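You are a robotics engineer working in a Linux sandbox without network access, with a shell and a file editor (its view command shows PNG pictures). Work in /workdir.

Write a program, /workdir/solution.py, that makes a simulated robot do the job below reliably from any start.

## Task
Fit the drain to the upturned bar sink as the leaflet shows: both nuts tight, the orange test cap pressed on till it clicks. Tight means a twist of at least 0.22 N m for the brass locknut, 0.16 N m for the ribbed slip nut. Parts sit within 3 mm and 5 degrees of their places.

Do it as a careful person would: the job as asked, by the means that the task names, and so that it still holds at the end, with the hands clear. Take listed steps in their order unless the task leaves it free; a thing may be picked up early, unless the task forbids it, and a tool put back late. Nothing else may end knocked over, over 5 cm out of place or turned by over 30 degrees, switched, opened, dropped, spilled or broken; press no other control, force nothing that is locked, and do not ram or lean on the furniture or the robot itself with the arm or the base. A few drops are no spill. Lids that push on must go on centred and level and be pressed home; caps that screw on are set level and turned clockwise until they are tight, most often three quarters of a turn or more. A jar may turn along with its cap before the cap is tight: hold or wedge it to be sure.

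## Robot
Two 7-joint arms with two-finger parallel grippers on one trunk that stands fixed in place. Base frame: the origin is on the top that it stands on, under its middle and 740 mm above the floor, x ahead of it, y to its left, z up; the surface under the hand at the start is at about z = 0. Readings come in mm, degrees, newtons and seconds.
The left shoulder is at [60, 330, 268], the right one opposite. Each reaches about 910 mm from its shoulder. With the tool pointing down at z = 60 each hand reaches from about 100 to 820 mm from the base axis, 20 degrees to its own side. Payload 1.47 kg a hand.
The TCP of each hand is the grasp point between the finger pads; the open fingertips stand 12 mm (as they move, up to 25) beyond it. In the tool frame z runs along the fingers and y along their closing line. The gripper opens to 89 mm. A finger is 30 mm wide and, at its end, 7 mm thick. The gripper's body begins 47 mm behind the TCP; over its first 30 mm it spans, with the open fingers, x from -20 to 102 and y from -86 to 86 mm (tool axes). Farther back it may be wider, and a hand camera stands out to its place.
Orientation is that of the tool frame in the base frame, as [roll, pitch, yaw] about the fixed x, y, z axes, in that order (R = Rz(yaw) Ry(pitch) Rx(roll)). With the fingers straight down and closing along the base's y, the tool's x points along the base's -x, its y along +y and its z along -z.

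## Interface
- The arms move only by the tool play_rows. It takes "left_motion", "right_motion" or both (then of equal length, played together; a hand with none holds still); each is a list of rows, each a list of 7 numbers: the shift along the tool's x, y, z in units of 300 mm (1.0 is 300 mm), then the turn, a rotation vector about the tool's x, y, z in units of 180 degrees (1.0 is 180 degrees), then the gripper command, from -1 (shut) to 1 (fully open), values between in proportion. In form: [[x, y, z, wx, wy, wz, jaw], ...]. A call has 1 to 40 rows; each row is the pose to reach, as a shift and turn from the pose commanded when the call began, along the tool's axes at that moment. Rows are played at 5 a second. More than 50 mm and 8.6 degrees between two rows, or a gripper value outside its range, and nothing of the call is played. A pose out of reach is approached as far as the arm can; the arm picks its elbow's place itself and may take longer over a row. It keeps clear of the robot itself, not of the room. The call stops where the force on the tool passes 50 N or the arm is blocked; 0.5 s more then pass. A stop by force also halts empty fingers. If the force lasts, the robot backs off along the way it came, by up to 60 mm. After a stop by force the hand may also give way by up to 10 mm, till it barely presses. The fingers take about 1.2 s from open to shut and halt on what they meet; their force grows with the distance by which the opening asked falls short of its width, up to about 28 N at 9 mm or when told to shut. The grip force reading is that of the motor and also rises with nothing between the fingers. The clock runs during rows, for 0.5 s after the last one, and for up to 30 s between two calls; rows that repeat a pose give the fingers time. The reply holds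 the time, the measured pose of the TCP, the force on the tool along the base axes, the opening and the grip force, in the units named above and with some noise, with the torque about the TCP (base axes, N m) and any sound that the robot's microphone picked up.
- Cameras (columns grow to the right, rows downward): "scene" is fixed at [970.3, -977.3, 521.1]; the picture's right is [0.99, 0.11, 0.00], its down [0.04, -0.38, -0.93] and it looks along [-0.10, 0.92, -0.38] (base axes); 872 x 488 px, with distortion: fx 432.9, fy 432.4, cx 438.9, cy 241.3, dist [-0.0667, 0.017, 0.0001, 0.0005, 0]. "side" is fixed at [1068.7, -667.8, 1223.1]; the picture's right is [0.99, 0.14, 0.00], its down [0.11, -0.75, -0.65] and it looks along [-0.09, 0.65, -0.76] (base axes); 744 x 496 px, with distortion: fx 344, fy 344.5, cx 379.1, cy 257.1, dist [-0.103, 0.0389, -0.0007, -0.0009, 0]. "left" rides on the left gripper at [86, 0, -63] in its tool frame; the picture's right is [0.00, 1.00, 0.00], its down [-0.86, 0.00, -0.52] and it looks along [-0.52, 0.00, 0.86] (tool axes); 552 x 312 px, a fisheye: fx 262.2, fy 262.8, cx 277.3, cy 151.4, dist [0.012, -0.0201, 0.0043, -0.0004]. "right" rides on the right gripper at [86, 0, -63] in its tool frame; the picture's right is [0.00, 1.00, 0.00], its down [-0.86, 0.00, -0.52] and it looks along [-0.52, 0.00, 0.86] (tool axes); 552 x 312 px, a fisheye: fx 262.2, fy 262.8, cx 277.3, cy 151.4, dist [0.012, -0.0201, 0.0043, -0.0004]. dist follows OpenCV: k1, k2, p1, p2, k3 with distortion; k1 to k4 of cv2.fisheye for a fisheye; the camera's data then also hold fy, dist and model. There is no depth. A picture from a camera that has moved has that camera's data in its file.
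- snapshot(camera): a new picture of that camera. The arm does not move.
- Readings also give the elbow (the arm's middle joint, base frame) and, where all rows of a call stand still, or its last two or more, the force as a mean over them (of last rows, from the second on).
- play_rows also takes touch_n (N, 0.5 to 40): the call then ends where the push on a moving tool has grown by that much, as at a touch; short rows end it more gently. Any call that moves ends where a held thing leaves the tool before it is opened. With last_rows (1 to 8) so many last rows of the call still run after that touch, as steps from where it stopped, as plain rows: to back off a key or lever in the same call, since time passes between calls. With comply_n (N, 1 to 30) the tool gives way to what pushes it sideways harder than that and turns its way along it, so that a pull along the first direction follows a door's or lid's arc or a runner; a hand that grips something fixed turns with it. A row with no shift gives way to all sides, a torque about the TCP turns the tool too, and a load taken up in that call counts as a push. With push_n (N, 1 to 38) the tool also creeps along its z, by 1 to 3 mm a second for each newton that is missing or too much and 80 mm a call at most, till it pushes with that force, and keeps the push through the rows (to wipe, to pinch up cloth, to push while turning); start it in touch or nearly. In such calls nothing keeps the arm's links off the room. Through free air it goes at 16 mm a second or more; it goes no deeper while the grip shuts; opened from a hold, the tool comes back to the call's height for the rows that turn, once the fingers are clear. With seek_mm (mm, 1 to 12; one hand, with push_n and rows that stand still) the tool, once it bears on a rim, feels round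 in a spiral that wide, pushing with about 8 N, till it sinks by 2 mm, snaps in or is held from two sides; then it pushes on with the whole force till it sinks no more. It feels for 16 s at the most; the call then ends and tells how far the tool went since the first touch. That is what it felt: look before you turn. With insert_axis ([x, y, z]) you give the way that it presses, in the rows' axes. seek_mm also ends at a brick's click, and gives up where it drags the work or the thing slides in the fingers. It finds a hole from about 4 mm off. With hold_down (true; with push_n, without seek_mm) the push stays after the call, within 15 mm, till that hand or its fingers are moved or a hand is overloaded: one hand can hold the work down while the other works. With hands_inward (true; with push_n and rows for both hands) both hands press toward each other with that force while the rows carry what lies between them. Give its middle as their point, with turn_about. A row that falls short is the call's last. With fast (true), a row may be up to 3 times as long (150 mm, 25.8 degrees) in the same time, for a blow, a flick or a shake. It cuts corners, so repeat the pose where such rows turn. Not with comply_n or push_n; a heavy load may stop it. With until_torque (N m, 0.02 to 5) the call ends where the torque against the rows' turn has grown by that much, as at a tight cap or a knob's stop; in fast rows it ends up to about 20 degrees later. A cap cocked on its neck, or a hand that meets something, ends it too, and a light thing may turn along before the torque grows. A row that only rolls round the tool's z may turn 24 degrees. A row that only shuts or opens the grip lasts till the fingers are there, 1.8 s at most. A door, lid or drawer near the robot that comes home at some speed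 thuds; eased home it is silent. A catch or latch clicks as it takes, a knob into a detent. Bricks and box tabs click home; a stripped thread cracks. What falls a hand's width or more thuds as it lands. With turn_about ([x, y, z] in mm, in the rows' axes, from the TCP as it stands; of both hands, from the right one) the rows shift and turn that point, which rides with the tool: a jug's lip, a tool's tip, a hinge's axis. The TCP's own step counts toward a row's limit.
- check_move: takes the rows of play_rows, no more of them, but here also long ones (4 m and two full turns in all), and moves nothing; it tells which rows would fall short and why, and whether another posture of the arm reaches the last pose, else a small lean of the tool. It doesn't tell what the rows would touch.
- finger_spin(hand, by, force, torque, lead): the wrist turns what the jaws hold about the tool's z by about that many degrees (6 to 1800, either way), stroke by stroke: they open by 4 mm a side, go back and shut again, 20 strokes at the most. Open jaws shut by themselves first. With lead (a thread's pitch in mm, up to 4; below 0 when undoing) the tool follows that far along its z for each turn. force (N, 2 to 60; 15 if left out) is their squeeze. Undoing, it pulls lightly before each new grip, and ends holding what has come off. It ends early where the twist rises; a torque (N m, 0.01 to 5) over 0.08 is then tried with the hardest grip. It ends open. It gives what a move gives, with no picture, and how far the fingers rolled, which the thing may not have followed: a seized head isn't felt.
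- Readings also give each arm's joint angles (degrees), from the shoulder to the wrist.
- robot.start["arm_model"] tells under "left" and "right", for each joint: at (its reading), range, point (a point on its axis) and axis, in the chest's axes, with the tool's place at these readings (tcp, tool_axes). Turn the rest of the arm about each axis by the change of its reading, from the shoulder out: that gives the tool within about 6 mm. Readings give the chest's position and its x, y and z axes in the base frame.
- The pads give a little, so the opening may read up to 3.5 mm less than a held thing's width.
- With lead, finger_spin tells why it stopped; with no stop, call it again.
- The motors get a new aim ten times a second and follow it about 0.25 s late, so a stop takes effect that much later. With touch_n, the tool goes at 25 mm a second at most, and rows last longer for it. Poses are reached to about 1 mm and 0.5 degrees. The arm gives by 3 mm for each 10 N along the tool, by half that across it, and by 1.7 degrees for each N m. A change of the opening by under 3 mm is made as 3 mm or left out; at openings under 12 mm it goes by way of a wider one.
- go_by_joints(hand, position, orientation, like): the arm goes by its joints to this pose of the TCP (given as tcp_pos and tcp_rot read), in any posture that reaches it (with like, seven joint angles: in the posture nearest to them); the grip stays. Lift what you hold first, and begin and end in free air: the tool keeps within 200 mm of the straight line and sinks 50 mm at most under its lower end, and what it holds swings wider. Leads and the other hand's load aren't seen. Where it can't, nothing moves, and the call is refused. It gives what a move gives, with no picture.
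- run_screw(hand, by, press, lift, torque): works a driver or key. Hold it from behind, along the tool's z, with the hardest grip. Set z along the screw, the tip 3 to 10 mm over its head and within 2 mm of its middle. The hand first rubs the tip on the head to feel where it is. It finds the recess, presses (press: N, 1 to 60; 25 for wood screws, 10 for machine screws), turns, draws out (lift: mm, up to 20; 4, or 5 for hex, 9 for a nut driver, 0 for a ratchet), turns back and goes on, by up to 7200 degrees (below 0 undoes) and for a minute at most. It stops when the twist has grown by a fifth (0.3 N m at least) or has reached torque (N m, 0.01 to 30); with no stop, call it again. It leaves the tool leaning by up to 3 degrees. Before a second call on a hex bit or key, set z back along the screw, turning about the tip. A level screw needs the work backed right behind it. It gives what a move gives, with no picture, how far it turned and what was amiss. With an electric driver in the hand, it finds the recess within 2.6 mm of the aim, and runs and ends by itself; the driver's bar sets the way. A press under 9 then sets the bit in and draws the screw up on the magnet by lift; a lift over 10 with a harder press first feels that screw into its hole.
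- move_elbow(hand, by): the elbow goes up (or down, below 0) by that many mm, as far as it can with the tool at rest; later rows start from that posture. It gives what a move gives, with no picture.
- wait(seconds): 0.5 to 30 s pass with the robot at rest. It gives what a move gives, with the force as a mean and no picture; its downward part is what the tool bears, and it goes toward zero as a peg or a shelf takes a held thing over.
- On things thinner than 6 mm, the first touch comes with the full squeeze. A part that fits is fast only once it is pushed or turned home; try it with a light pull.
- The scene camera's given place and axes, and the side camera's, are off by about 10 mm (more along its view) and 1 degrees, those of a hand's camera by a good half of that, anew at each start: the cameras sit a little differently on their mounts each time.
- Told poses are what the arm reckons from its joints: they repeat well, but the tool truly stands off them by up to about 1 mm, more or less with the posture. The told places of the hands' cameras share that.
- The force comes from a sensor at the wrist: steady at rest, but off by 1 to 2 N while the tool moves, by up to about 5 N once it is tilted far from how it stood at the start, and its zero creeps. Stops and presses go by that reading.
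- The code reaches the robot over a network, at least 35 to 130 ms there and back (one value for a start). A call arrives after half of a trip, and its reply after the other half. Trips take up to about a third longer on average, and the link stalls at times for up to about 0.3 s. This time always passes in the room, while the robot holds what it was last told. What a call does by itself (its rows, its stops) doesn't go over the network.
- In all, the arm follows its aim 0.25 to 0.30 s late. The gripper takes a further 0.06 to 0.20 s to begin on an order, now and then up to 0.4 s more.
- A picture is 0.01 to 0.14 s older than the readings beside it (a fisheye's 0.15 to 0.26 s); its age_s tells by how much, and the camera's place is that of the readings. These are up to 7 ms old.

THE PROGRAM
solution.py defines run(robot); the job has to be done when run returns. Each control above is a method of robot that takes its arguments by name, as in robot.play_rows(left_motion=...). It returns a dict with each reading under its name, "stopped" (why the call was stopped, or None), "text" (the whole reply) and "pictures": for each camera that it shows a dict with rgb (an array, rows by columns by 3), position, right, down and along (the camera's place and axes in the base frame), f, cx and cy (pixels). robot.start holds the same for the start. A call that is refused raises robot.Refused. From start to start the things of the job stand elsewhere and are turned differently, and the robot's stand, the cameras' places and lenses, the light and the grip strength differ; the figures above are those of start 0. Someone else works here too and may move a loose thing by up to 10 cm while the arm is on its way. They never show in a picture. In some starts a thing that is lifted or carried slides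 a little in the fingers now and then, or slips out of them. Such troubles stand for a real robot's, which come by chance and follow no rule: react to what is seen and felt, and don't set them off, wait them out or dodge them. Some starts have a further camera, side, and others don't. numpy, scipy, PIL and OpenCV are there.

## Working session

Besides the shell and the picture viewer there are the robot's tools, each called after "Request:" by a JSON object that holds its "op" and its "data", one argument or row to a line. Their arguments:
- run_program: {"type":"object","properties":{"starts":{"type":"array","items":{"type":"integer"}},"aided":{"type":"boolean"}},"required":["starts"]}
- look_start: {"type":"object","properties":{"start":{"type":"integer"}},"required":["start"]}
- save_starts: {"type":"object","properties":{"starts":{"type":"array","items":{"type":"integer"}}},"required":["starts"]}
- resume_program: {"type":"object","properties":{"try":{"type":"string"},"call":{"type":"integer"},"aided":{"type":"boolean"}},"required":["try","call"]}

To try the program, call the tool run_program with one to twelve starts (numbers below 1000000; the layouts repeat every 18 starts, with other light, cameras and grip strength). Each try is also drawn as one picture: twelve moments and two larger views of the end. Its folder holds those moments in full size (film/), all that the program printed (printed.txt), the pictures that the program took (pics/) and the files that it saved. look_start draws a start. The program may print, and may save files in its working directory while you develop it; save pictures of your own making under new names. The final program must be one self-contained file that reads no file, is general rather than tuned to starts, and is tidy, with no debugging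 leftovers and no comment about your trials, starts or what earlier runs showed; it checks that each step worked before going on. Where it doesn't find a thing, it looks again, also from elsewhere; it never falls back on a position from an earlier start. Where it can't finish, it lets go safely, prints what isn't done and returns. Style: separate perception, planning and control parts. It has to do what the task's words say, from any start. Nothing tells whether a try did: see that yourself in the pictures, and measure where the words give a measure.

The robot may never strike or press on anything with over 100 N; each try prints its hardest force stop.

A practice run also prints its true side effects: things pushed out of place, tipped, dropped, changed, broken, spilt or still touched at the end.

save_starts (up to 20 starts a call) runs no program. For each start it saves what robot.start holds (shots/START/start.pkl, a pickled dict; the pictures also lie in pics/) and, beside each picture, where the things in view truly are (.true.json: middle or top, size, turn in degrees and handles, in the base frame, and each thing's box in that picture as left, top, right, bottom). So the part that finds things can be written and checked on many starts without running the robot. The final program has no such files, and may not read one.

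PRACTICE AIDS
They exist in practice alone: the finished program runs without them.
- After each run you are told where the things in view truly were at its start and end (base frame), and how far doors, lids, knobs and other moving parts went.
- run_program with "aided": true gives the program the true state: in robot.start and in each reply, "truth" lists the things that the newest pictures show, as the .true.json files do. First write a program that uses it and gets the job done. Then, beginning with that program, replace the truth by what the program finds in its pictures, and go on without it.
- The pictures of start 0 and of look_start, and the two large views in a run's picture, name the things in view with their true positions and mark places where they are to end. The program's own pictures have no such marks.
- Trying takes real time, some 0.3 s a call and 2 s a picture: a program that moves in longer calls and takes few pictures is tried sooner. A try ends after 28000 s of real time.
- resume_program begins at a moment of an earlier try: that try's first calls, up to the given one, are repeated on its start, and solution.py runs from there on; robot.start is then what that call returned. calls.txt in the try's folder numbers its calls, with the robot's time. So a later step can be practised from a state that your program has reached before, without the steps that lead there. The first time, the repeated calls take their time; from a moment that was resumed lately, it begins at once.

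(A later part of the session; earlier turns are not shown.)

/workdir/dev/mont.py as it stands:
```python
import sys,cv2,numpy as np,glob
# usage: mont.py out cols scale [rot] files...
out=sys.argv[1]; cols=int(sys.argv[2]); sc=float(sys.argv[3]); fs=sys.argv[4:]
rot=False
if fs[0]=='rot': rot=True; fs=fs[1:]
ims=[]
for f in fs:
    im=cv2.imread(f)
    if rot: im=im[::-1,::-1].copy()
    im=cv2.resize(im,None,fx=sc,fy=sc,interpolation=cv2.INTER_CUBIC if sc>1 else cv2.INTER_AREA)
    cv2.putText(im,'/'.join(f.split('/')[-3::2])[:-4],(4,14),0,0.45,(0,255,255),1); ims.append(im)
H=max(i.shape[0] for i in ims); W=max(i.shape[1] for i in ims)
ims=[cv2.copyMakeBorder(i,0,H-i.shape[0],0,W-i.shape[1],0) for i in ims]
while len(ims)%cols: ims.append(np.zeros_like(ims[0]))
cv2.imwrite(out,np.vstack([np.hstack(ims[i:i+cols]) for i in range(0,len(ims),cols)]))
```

View /workdir/runs/004_start0/film.png

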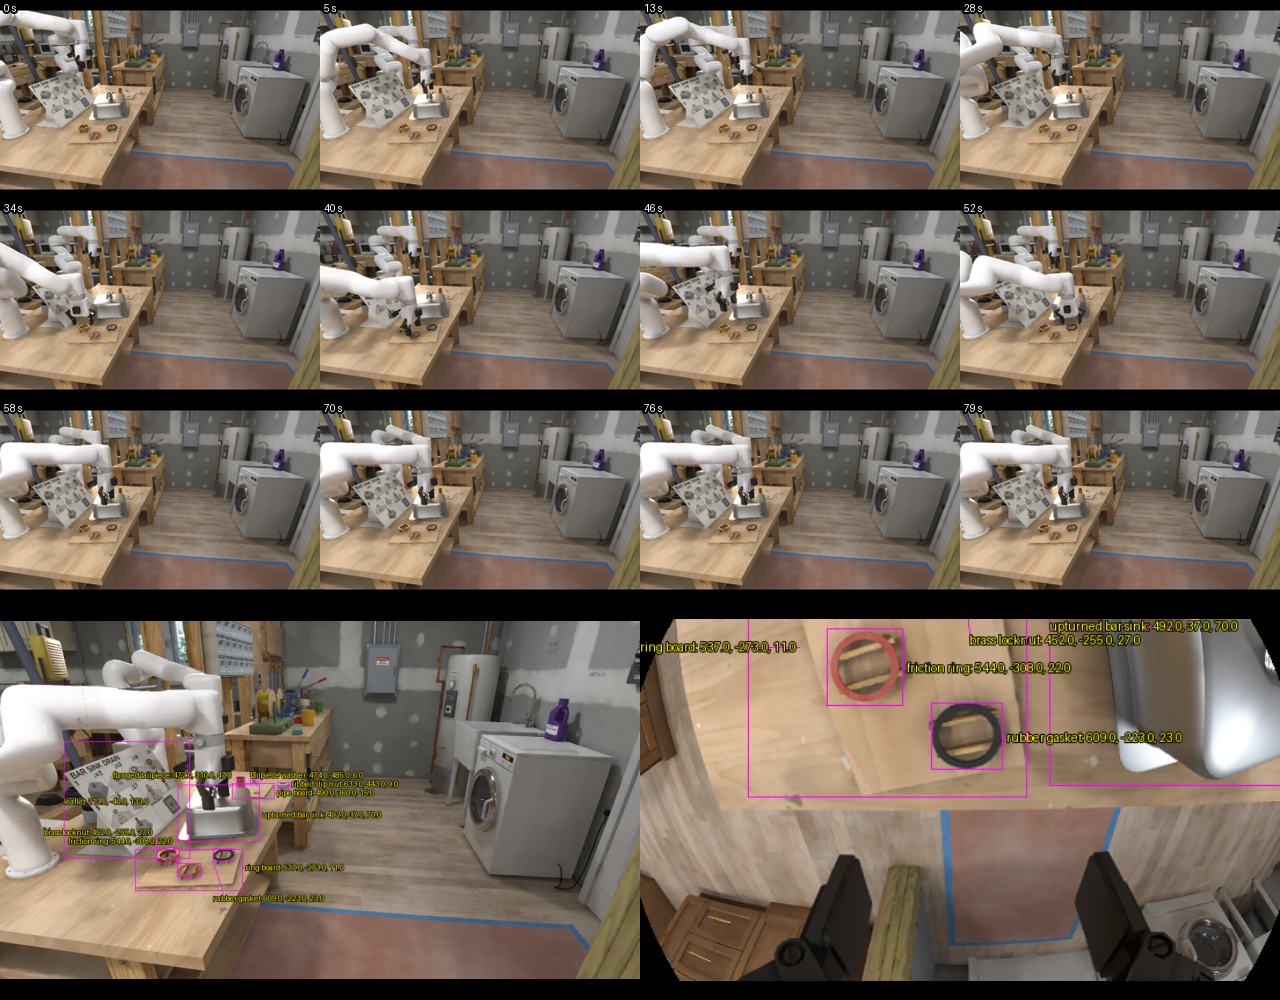

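```bash
cd /workdir; cat runs/004_start0/calls.txt | head -70; python3 -c "
import pickle,glob
for f in sorted(glob.glob('runs/004_start0/p_*.pkl')):
    r=pickle.load(open(f,'rb'))['read']; print(f[-14:],r['left_tcp_pos'],r['left_joint angles'],r['left_elbow'],r['right_tcp_pos'],r['right_joint angles'],r['right_elbow'])
"; python3 dev/mont.py pics/m.png 3 1.2 $(ls runs/004_start0/pics/*right.png | tail -13)
```

```text
1 2.3 s play_rows
2 4.0 s play_rows
3 4.1 s snapshot
4 5.2 s play_rows
5 5.3 s snapshot
6 8.4 s play_rows
7 8.5 s snapshot
8 9.6 s play_rows
9 9.7 s snapshot
10 12.9 s play_rows
11 13.0 s snapshot
12 14.4 s play_rows
13 14.5 s snapshot
14 17.6 s play_rows
15 20.8 s play_rows
16 23.8 s play_rows
17 24.9 s play_rows
18 25.0 s snapshot
19 27.6 s play_rows
20 29.5 s play_rows
21 31.0 s play_rows
22 31.1 s snapshot
23 34.0 s play_rows
24 34.1 s snapshot
25 37.0 s play_rows
26 38.4 s play_rows
27 39.9 s play_rows
28 40.0 s snapshot
29 42.9 s play_rows
30 43.0 s snapshot
31 45.9 s play_rows
32 47.3 s play_rows
33 48.8 s play_rows
34 48.9 s snapshot
35 51.6 s play_rows
36 51.7 s snapshot
37 54.6 s play_rows
38 56.4 s play_rows
39 58.2 s play_rows
40 58.4 s snapshot
41 59.4 s play_rows
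42 59.5 s snapshot
43 61.3 s play_rows
44 64.0 s play_rows
45 65.9 s play_rows
46 66.0 s snapshot
47 67.9 s play_rows
48 68.0 s snapshot
49 68.9 s play_rows
50 69.8 s play_rows
51 70.7 s play_rows
52 70.8 s snapshot
53 71.7 s play_rows
54 71.8 s snapshot
55 72.7 s play_rows
56 73.6 s play_rows
57 75.7 s play_rows
58 75.8 s snapshot
59 77.9 s play_rows
60 78.0 s snapshot
61 78.9 s play_rows
_001_right.pkl [281.2, 292.0, 318.0] [18.2, -51.3, -5.1, 141.9, -3.9, 89.4, -164.6] [-125.0, 396.1, 492.0] [492.8, 37.6, 230.3] [36.9, 18.9, 4.1, 92.2, -1.4, 69.0, -138.7] [172.8, -240.1, 528.0]
_002_right.pkl [281.2, 291.9, 317.9] [18.2, -51.3, -5.1, 141.9, -3.9, 89.4, -164.6] [-125.0, 396.1, 492.0] [491.9, 36.6, 164.7] [36.4, 21.7, 4.5, 99.3, -1.9, 59.1, -138.4] [184.3, -234.1, 521.0]
_003_right.pkl [281.2, 292.0, 317.9] [18.2, -51.2, -5.1, 141.9, -3.9, 89.4, -164.6] [-125.0, 396.1, 492.0] [491.3, 37.1, 230.6] [47.5, 18.4, -8.3, 93.1, 2.7, 68.3, -51.4] [161.1, -231.1, 530.0]
_004_right.pkl [281.2, 292.0, 317.9] [18.2, -51.3, -5.1, 141.9, -3.9, 89.4, -164.6] [-125.0, 396.1, 492.0] [492.1, 37.0, 164.8] [46.6, 21.8, -7.3, 99.3, 3.3, 59.0, -52.0] [173.0, -221.1, 521.1]
_005_right.pkl [281.2, 291.9, 317.9] [18.2, -51.2, -5.1, 141.9, -3.9, 89.4, -164.6] [-125.0, 396.1, 492.0] [491.9, 37.2, 229.9] [57.8, 20.1, -20.8, 91.9, 7.1, 69.6, 36.0] [154.0, -216.0, 526.0]
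_006_right.pkl [281.2, 292.0, 317.9] [18.2, -51.3, -5.1, 141.9, -3.9, 89.4, -164.6] [-125.0, 396.1, 492.0] [491.8, 37.1, 164.4] [56.9, 22.9, -19.3, 99.1, 8.8, 59.6, 34.5] [161.9, -206.0, 519.1]
_007_right.pkl [281.1, 292.0, 317.8] [18.2, -51.3, -5.1, 141.9, -3.9, 89.4, -164.6] [-125.0, 396.1, 492.0] [491.8, 26.4, 180.4] [-38.8, 64.1, 92.0, 115.6, -63.8, 56.4, -174.9] [298.1, -454.0, 398.1]
_008_right.pkl [281.1, 292.0, 317.8] [18.2, -51.3, -5.1, 141.9, -3.9, 89.4, -164.6] [-125.0, 396.1, 492.0] [452.6, -255.2, 59.3] [-73.7, 52.2, 86.1, 137.7, -64.6, 60.8, -124.1] [176.1, -539.0, 445.0]
_009_right.pkl [281.1, 291.9, 317.8] [18.2, -51.3, -5.2, 141.9, -3.9, 89.4, -164.6] [-125.0, 396.1, 492.0] [452.1, -254.7, 60.0] [-72.4, 38.1, 82.5, 139.3, -53.9, 49.5, -50.2] [165.9, -492.2, 494.1]
_010_right.pkl [281.1, 292.0, 317.8] [18.2, -51.3, -5.2, 141.9, -3.9, 89.4, -164.6] [-125.0, 396.1, 492.0] [543.9, -306.0, 60.2] [-66.8, 61.6, 81.1, 119.3, -68.2, 69.4, -133.9] [211.0, -550.0, 400.0]
_011_right.pkl [281.1, 292.0, 317.8] [18.2, -51.3, -5.2, 141.9, -3.9, 89.4, -164.6] [-125.0, 396.1, 492.0] [543.4, -308.8, 59.7] [-65.0, 51.1, 75.0, 120.6, -59.9, 60.2, -57.7] [206.0, -523.1, 441.0]
_012_right.pkl [281.1, 292.0, 317.8] [18.2, -51.3, -5.2, 141.9, -3.9, 89.4, -164.6] [-125.0, 396.1, 492.0] [608.3, -224.0, 60.0] [-45.9, 65.3, 76.4, 101.7, -67.5, 72.9, -130.5] [285.0, -490.1, 379.0]
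_013_right.pkl [281.1, 292.0, 317.8] [18.2, -51.3, -5.2, 141.9, -3.9, 89.4, -164.6] [-125.0, 396.1, 492.0] [609.6, -222.9, 60.1] [-42.8, 57.2, 68.9, 101.9, -59.2, 66.1, -53.8] [282.1, -468.0, 411.0]
p_014_left.pkl [294.2, 316.9, 284.1] [17.3, -50.0, -9.4, 146.4, -7.4, 84.1, -166.7] [-119.9, 395.0, 495.9] [608.3, -223.0, 200.2] [-47.5, 56.9, 88.4, 94.3, -57.2, 86.1, -134.6] [264.9, -476.1, 427.0]
p_015_left.pkl [296.4, 324.1, 269.4] [19.5, -48.6, -12.7, 147.5, -9.4, 83.2, -165.6] [-111.0, 403.1, 500.2] [608.2, -223.1, 200.2] [-47.5, 56.9, 88.4, 94.3, -57.2, 86.0, -134.6] [264.9, -476.1, 427.0]
p_016_left.pkl [324.0, 363.0, 245.6] [12.3, -41.5, -14.0, 147.6, -11.4, 76.2, -171.5] [-90.1, 376.0, 521.3] [608.1, -222.6, 200.3] [-47.5, 56.9, 88.4, 94.3, -57.1, 86.0, -134.6] [264.9, -476.1, 427.0]
p_017_left.pkl [334.2, 375.4, 230.8] [11.2, -36.2, -15.8, 146.3, -11.4, 74.3, -173.8] [-67.0, 370.0, 533.8] [608.1, -222.6, 200.3] [-47.5, 56.9, 88.4, 94.3, -57.1, 86.0, -134.6] [264.9, -476.1, 427.0]
p_018_left.pkl [341.8, 380.5, 232.3] [12.2, -35.7, -17.5, 145.7, -12.2, 73.1, -173.7] [-64.1, 372.9, 535.2] [608.1, -222.7, 200.3] [-47.5, 56.9, 88.4, 94.4, -57.1, 86.0, -134.6] [264.9, -476.1, 427.0]
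p_019_left.pkl [342.8, 380.8, 233.2] [12.2, -35.7, -17.6, 145.6, -12.2, 73.0, -173.7] [-64.1, 372.9, 535.2] [608.1, -222.6, 200.3] [-47.5, 56.9, 88.4, 94.3, -57.1, 86.0, -134.6] [264.9, -476.1, 427.0]
p_020_left.pkl [344.7, 380.0, 233.4] [11.0, -35.5, -16.4, 145.7, -11.6, 72.4, -174.0] [-64.0, 369.3, 535.9] [608.0, -222.6, 200.3] [-47.5, 56.9, 88.4, 94.3, -57.1, 86.0, -134.6] [264.9, -476.1, 427.0]
p_021_left.pkl [341.7, 381.1, 231.4] [11.2, -35.7, -16.5, 146.1, -12.2, 72.6, -173.5] [-64.9, 370.0, 534.9] [608.1, -222.6, 200.3] [-47.5, 56.9, 88.4, 94.3, -57.1, 86.0, -134.6] [264.9, -476.1, 427.0]
```

View /workdir/pics/m.png

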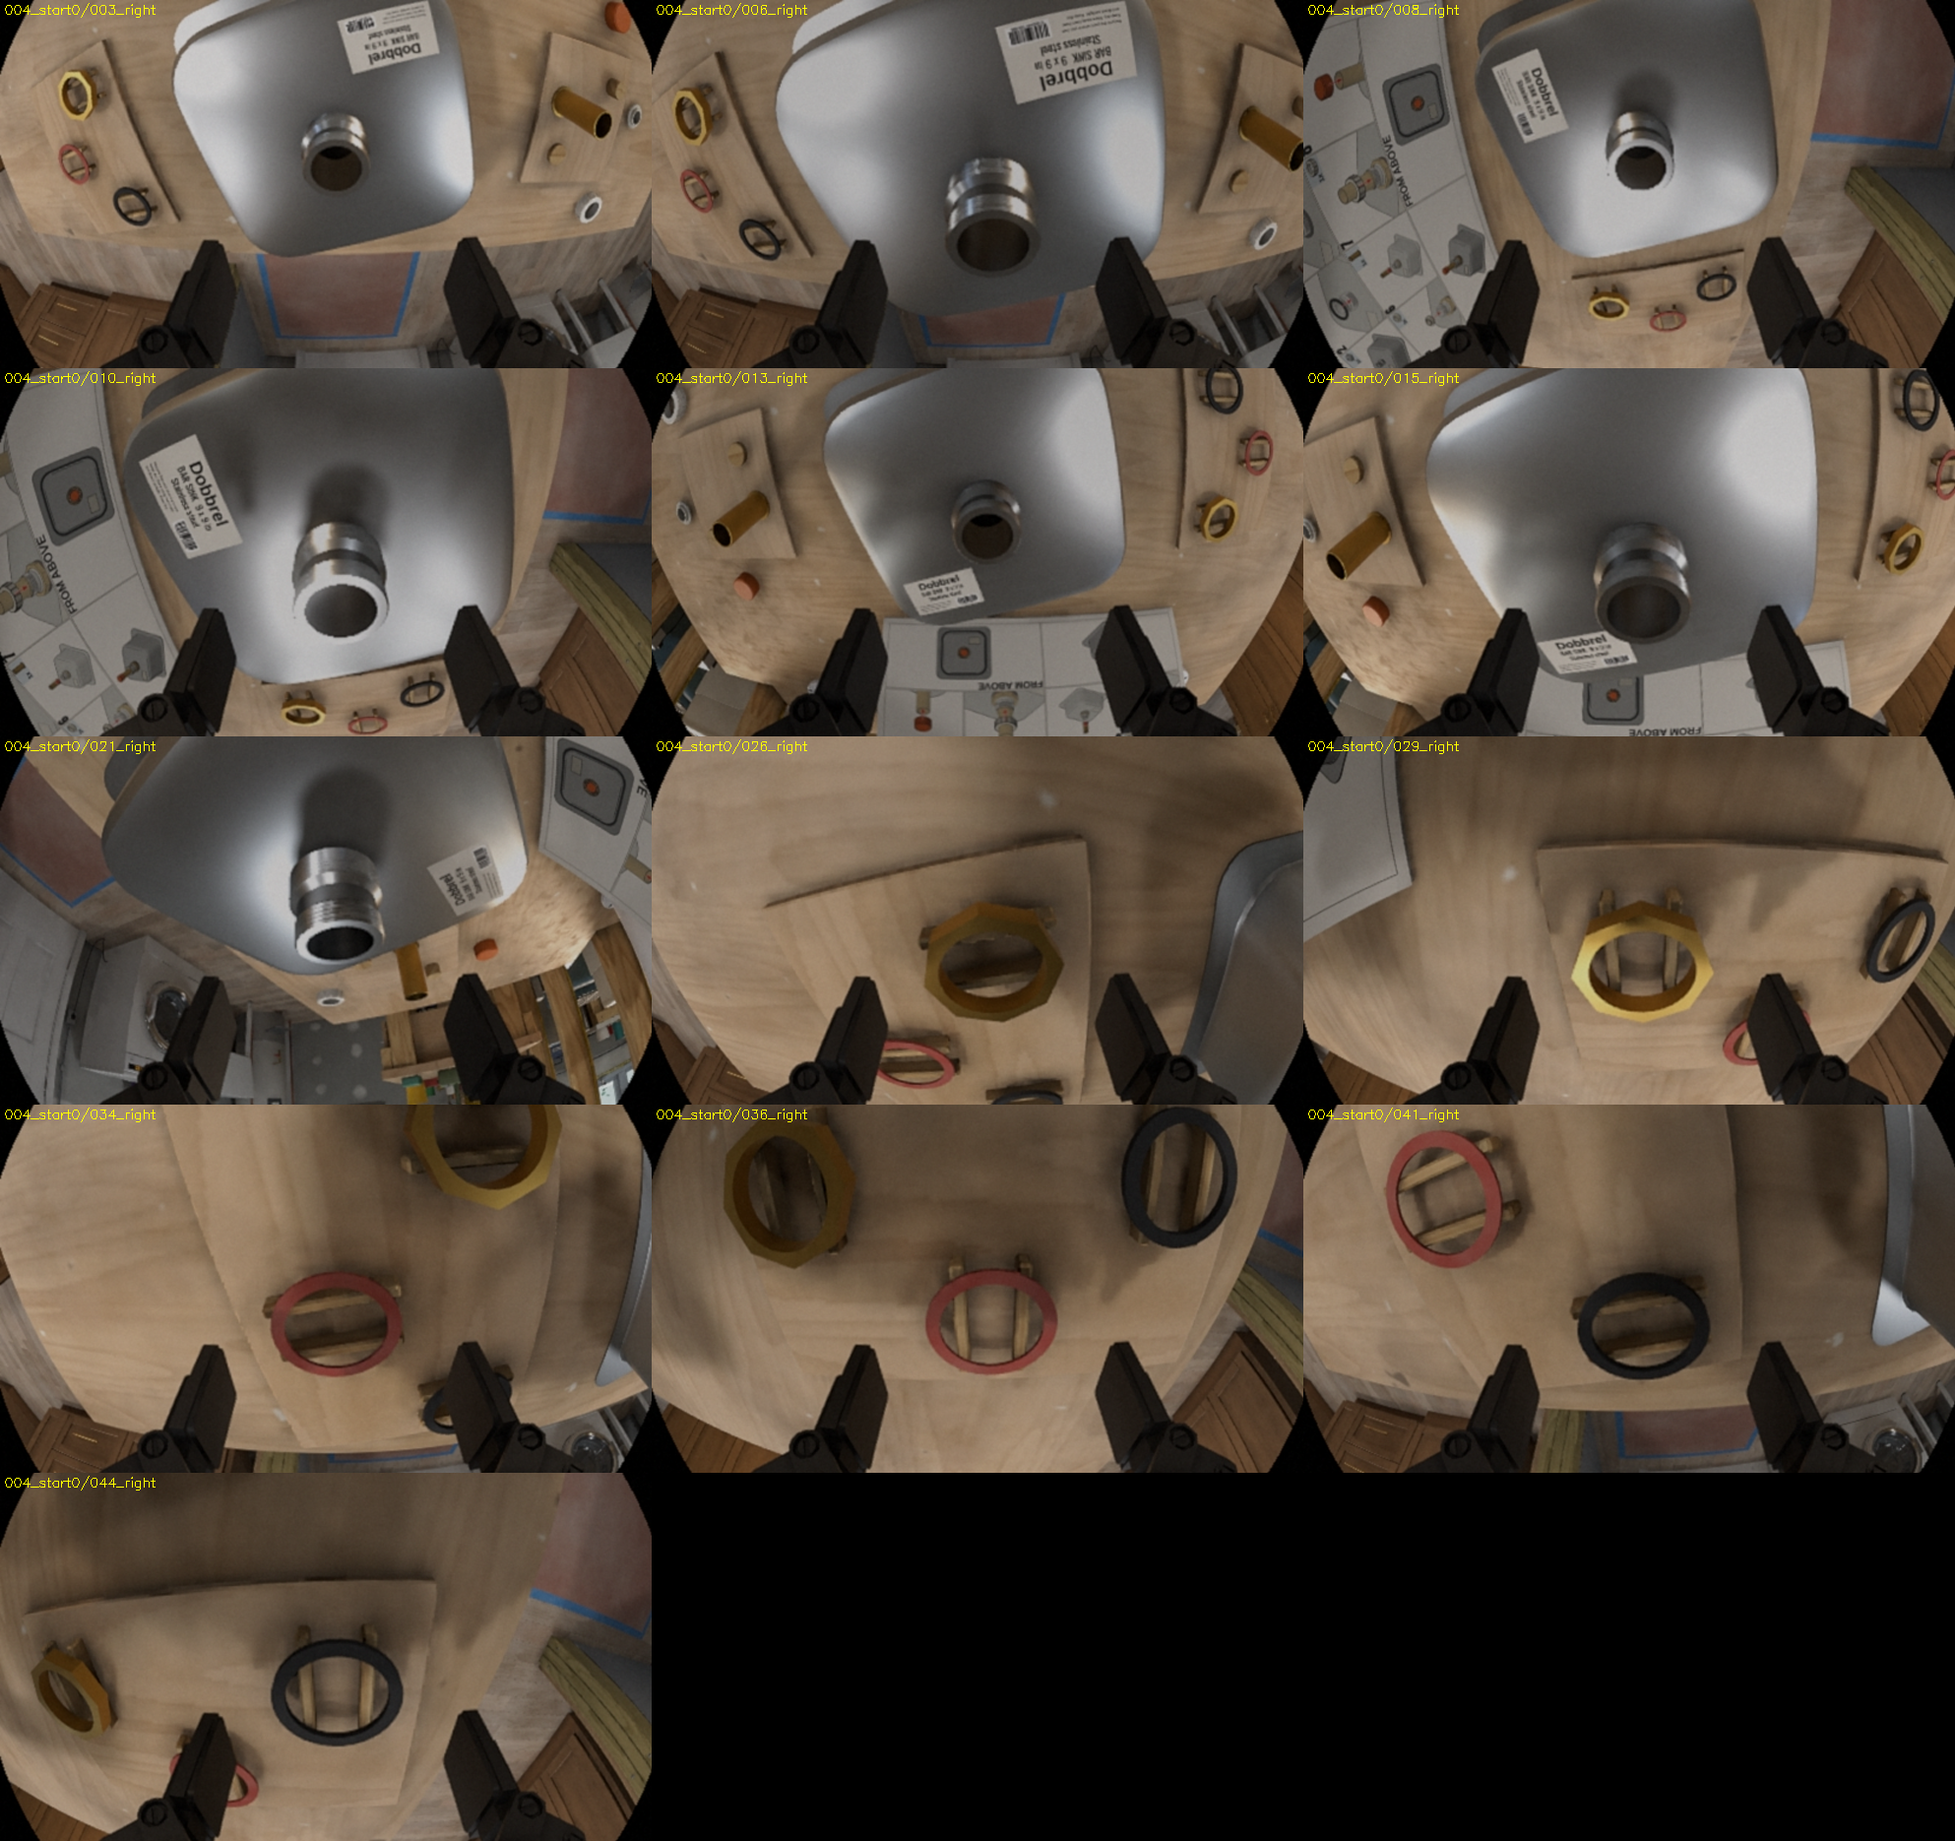

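```bash
cd /workdir; ls runs/004_start0/film; python3 -c "
import cv2,numpy as np
a=cv2.imread('shots/0/pics/000_side.png')[0:400,0:400]; b=cv2.imread('shots/0/pics/000_scene.png')[0:400,0:400]
import glob
c=cv2.imread(sorted(glob.glob('runs/004_start0/film/*'))[-1]); print(c.shape); c=c[0:400,0:400]
d=cv2.imread(sorted(glob.glob('runs/004_start0/film/*'))[3])[0:400,0:400]
cv2.imwrite('pics/m.png',cv2.resize(np.vstack([np.hstack([a,b]),np.hstack([c,d])]),None,fx=2.2,fy=2.2,interpolation=cv2.INTER_CUBIC))
"; python3 dev/mont.py pics/m2.png 3 0.85 $(for s in 0 1 2 3 4 5 7 9 17; do echo shots/$s/pics/000_side.png; done)
```

```text
00_0s.png
01_5s.png
02_13s.png
03_28s.png
04_34s.png
05_40s.png
06_46s.png
07_52s.png
08_58s.png
09_70s.png
10_76s.png
11_79s.png
(400, 640, 3)
```

View /workdir/pics/m.png

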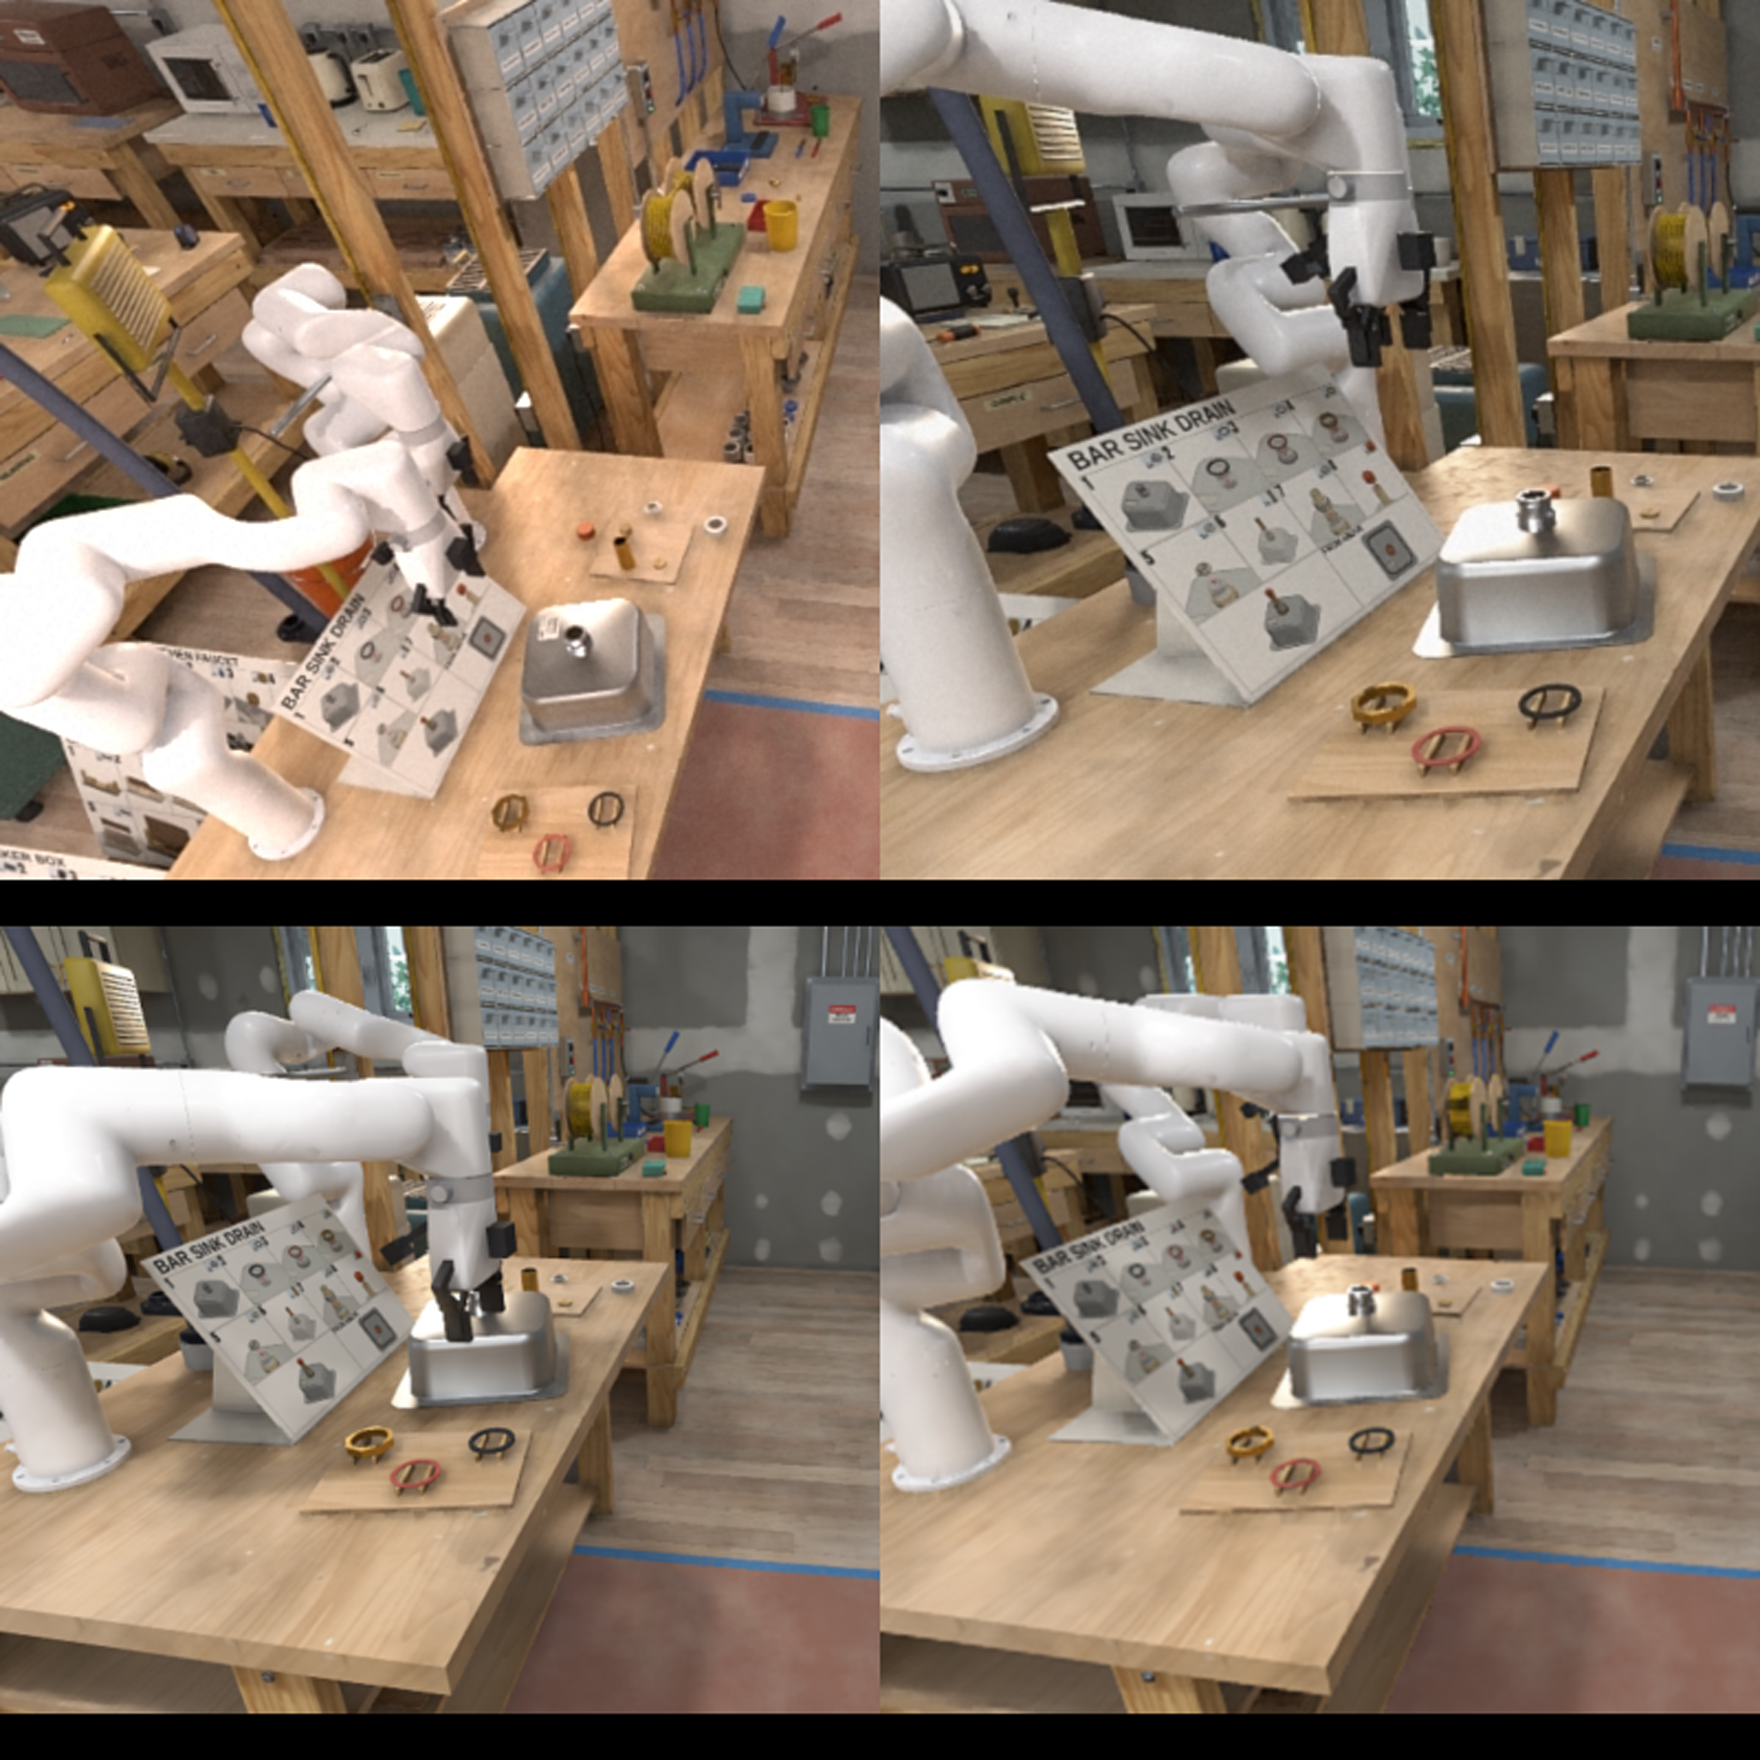

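View /workdir/pics/m2.png

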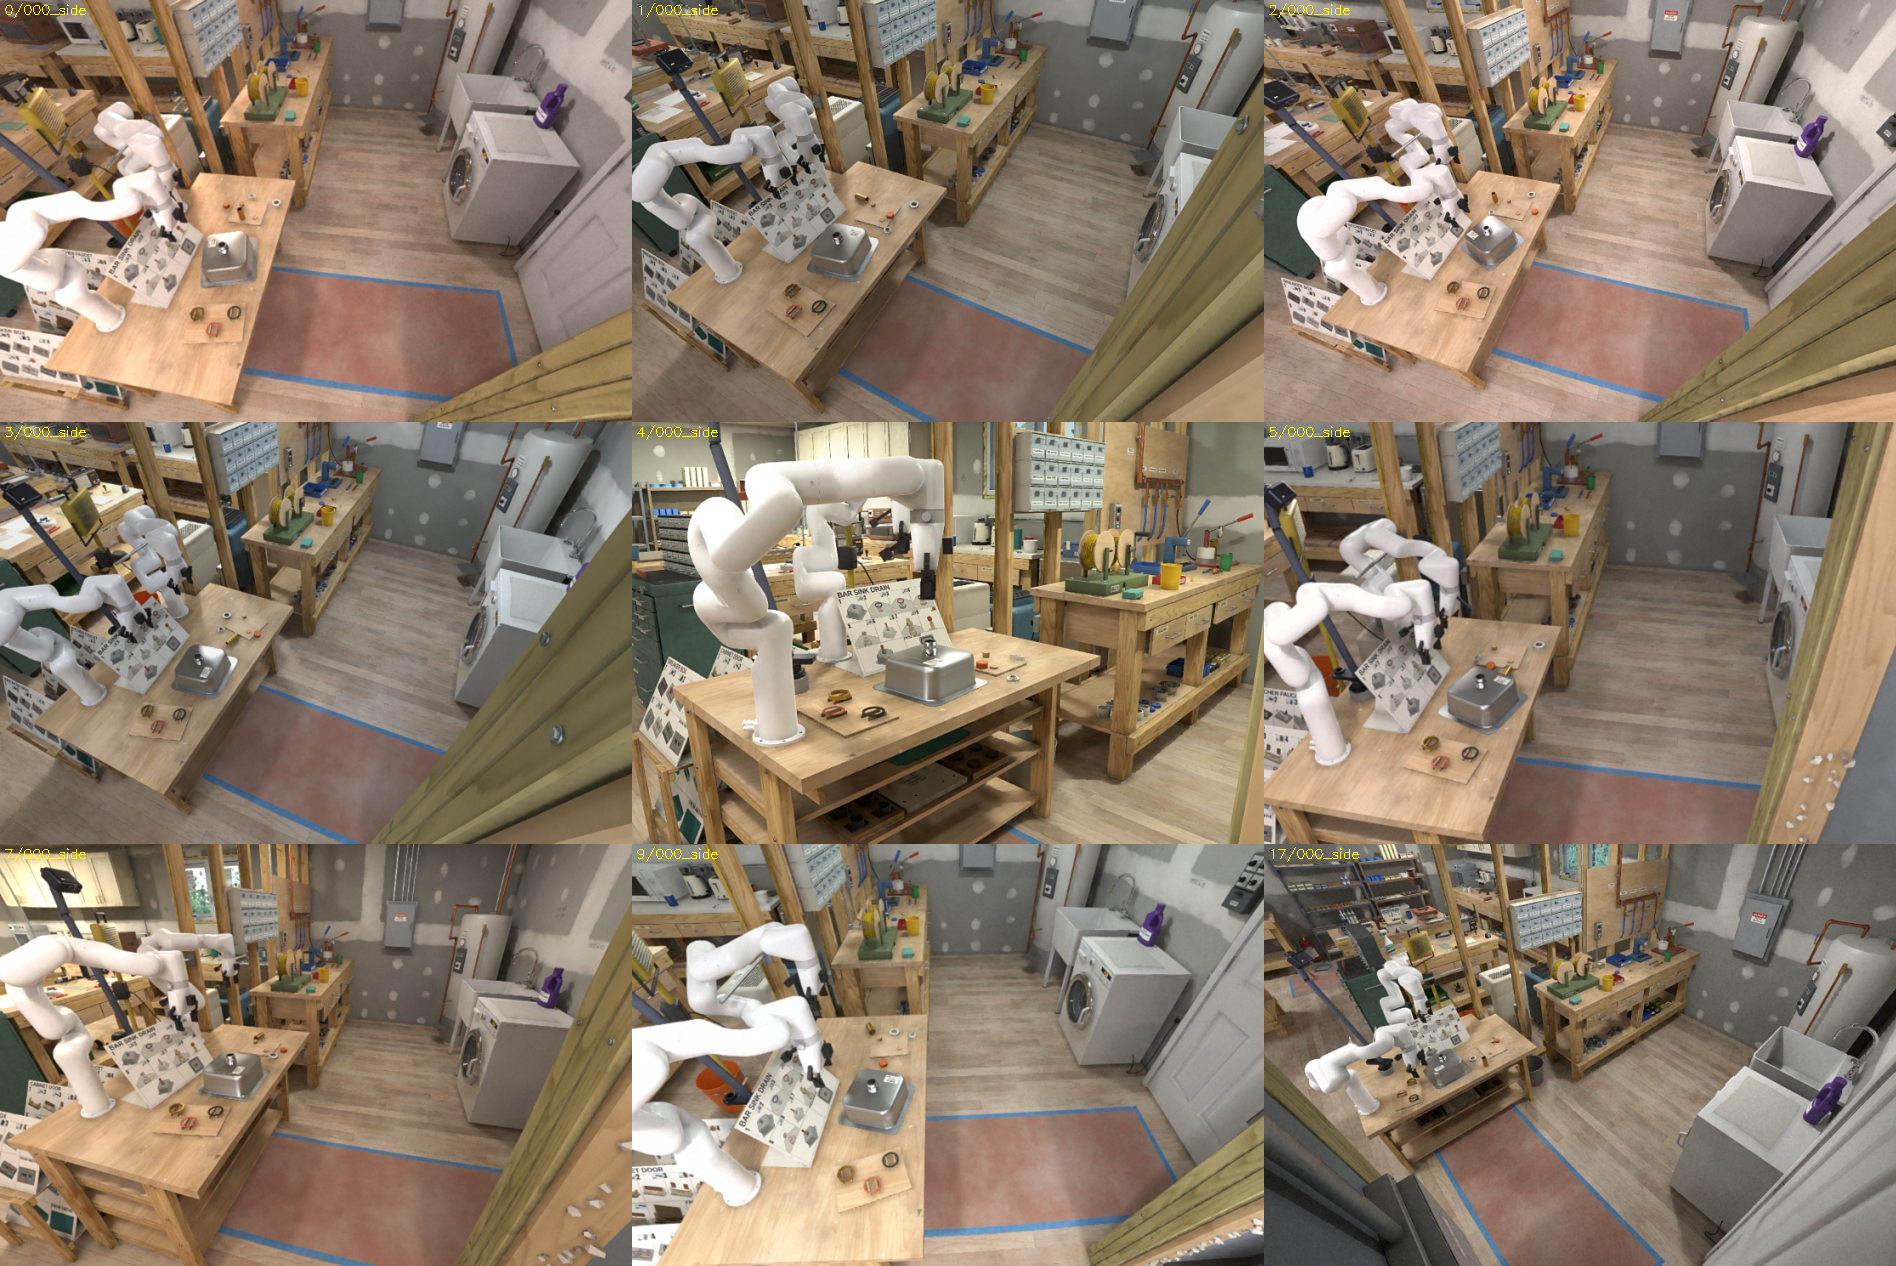

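```bash
cd /workdir; cat > dev/cam.py <<'EOF'
import numpy as np, cv2, pickle, json, glob
class Cam:
    def __init__(s,p):
        s.p=p; s.c=np.array(p['position'],float); s.R=np.array([p['right'],p['down'],p['along']],float).T
        s.K=np.array([[p['f'],0,p['cx']],[0,p.get('fy',p['f']),p['cy']],[0,0,1.]]); s.d=np.array(p['dist'],float); s.fish=p['model']=='fisheye'
        s.rgb=p.get('rgb')
    def proj(s,P):
        P=np.asarray(P,float); q=(P-s.c)@s.R
        if s.fish:
            r=np.hypot(q[...,0],q[...,1])+1e-9; t=np.arctan2(r,q[...,2]); t2=t*t
            k=t*(1+t2*(s.d[0]+t2*(s.d[1]+t2*(s.d[2]+t2*s.d[3]))))/r
            x,y=q[...,0]*k,q[...,1]*k
        else:
            x,y=q[...,0]/q[...,2],q[...,1]/q[...,2]; r2=x*x+y*y
            k=1+r2*(s.d[0]+r2*(s.d[1]+r2*s.d[4]))
            x,y=x*k+2*s.d[2]*x*y+s.d[3]*(r2+2*x*x),y*k+s.d[2]*(r2+2*y*y)+2*s.d[3]*x*y
        return np.stack([s.K[0,0]*x+s.K[0,2],s.K[1,1]*y+s.K[1,2]],-1)
    def ray(s,uv):
        uv=np.asarray(uv,float).reshape(-1,1,2)
        n=(cv2.fisheye.undistortPoints(uv,s.K,s.d) if s.fish else cv2.undistortPoints(uv,s.K,s.d)).reshape(-1,2)
        d=np.c_[n,np.ones(len(n))]@s.R.T
        return d/np.linalg.norm(d,axis=1)[:,None]
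    def hit(s,uv,z):
        d=s.ray(uv); return s.c+d*((z-s.c[2])/d[:,2])[:,None]
    def ortho(s,z,x0,x1,y0,y1,res):
        X,Y=np.meshgrid(np.arange(x1,x0,-res),np.arange(y1,y0,-res),indexing='ij')
        uv=s.proj(np.stack([X,Y,np.full_like(X,z,dtype=float)],-1)).astype(np.float32)
        return cv2.remap(s.rgb,uv[...,0],uv[...,1],cv2.INTER_CUBIC)
def start(n): return pickle.load(open(f'/workdir/shots/{n}/start.pkl','rb'))
def truth(n):
    T={}
    for f in glob.glob(f'/workdir/shots/{n}/pics/*.true.json'):
        for t in json.load(open(f))['things']: T[t['name']]=t
    return T
EOF
python3 -c "
import sys; sys.path.insert(0,'dev')
from cam import *
d=start(0); a=Cam(d['pictures']['side']); b=Cam(d['pictures']['scene'])
def tri(u,v):
    p=a.ray([u])[0]; q=b.ray([v])[0]
    t=np.linalg.solve(np.c_[p[:2],-q[:2]],(b.c-a.c)[:2]); return a.c+t[0]*p, b.c+t[1]*q
print(tri((150,85),(205,15)));print(tri((245,175),(277,160)))
ims=[]
for s in range(18):
    d=start(s); c=Cam(d['pictures']['side' ]); im=c.ortho(0,-300,1000,-900,900,4.).copy()
    for (x,y) in ((60,330),(60,-330)): cv2.circle(im,(int((900-y)/4),int((1000-x)/4)),15,(255,0,0),1)
    cv2.putText(im,str(s),(5,25),0,1,(0,255,255),2);ims.append(im[...,::-1])
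cv2.imwrite('pics/m.png',np.vstack([np.hstack(ims[i*4:i*4+4]) for i in range(4)]+[np.hstack(ims[16:]+ims[:2])]))
"
```

```text
(array([ 17.1838702 , 506.15119974, 711.65641098]), array([ 17.1838702 , 506.15119974, 692.95751135]))
(array([ -76.22035844, 1063.18395053, -113.82775405]), array([ -76.22035844, 1063.18395053,   85.20943708]))
```

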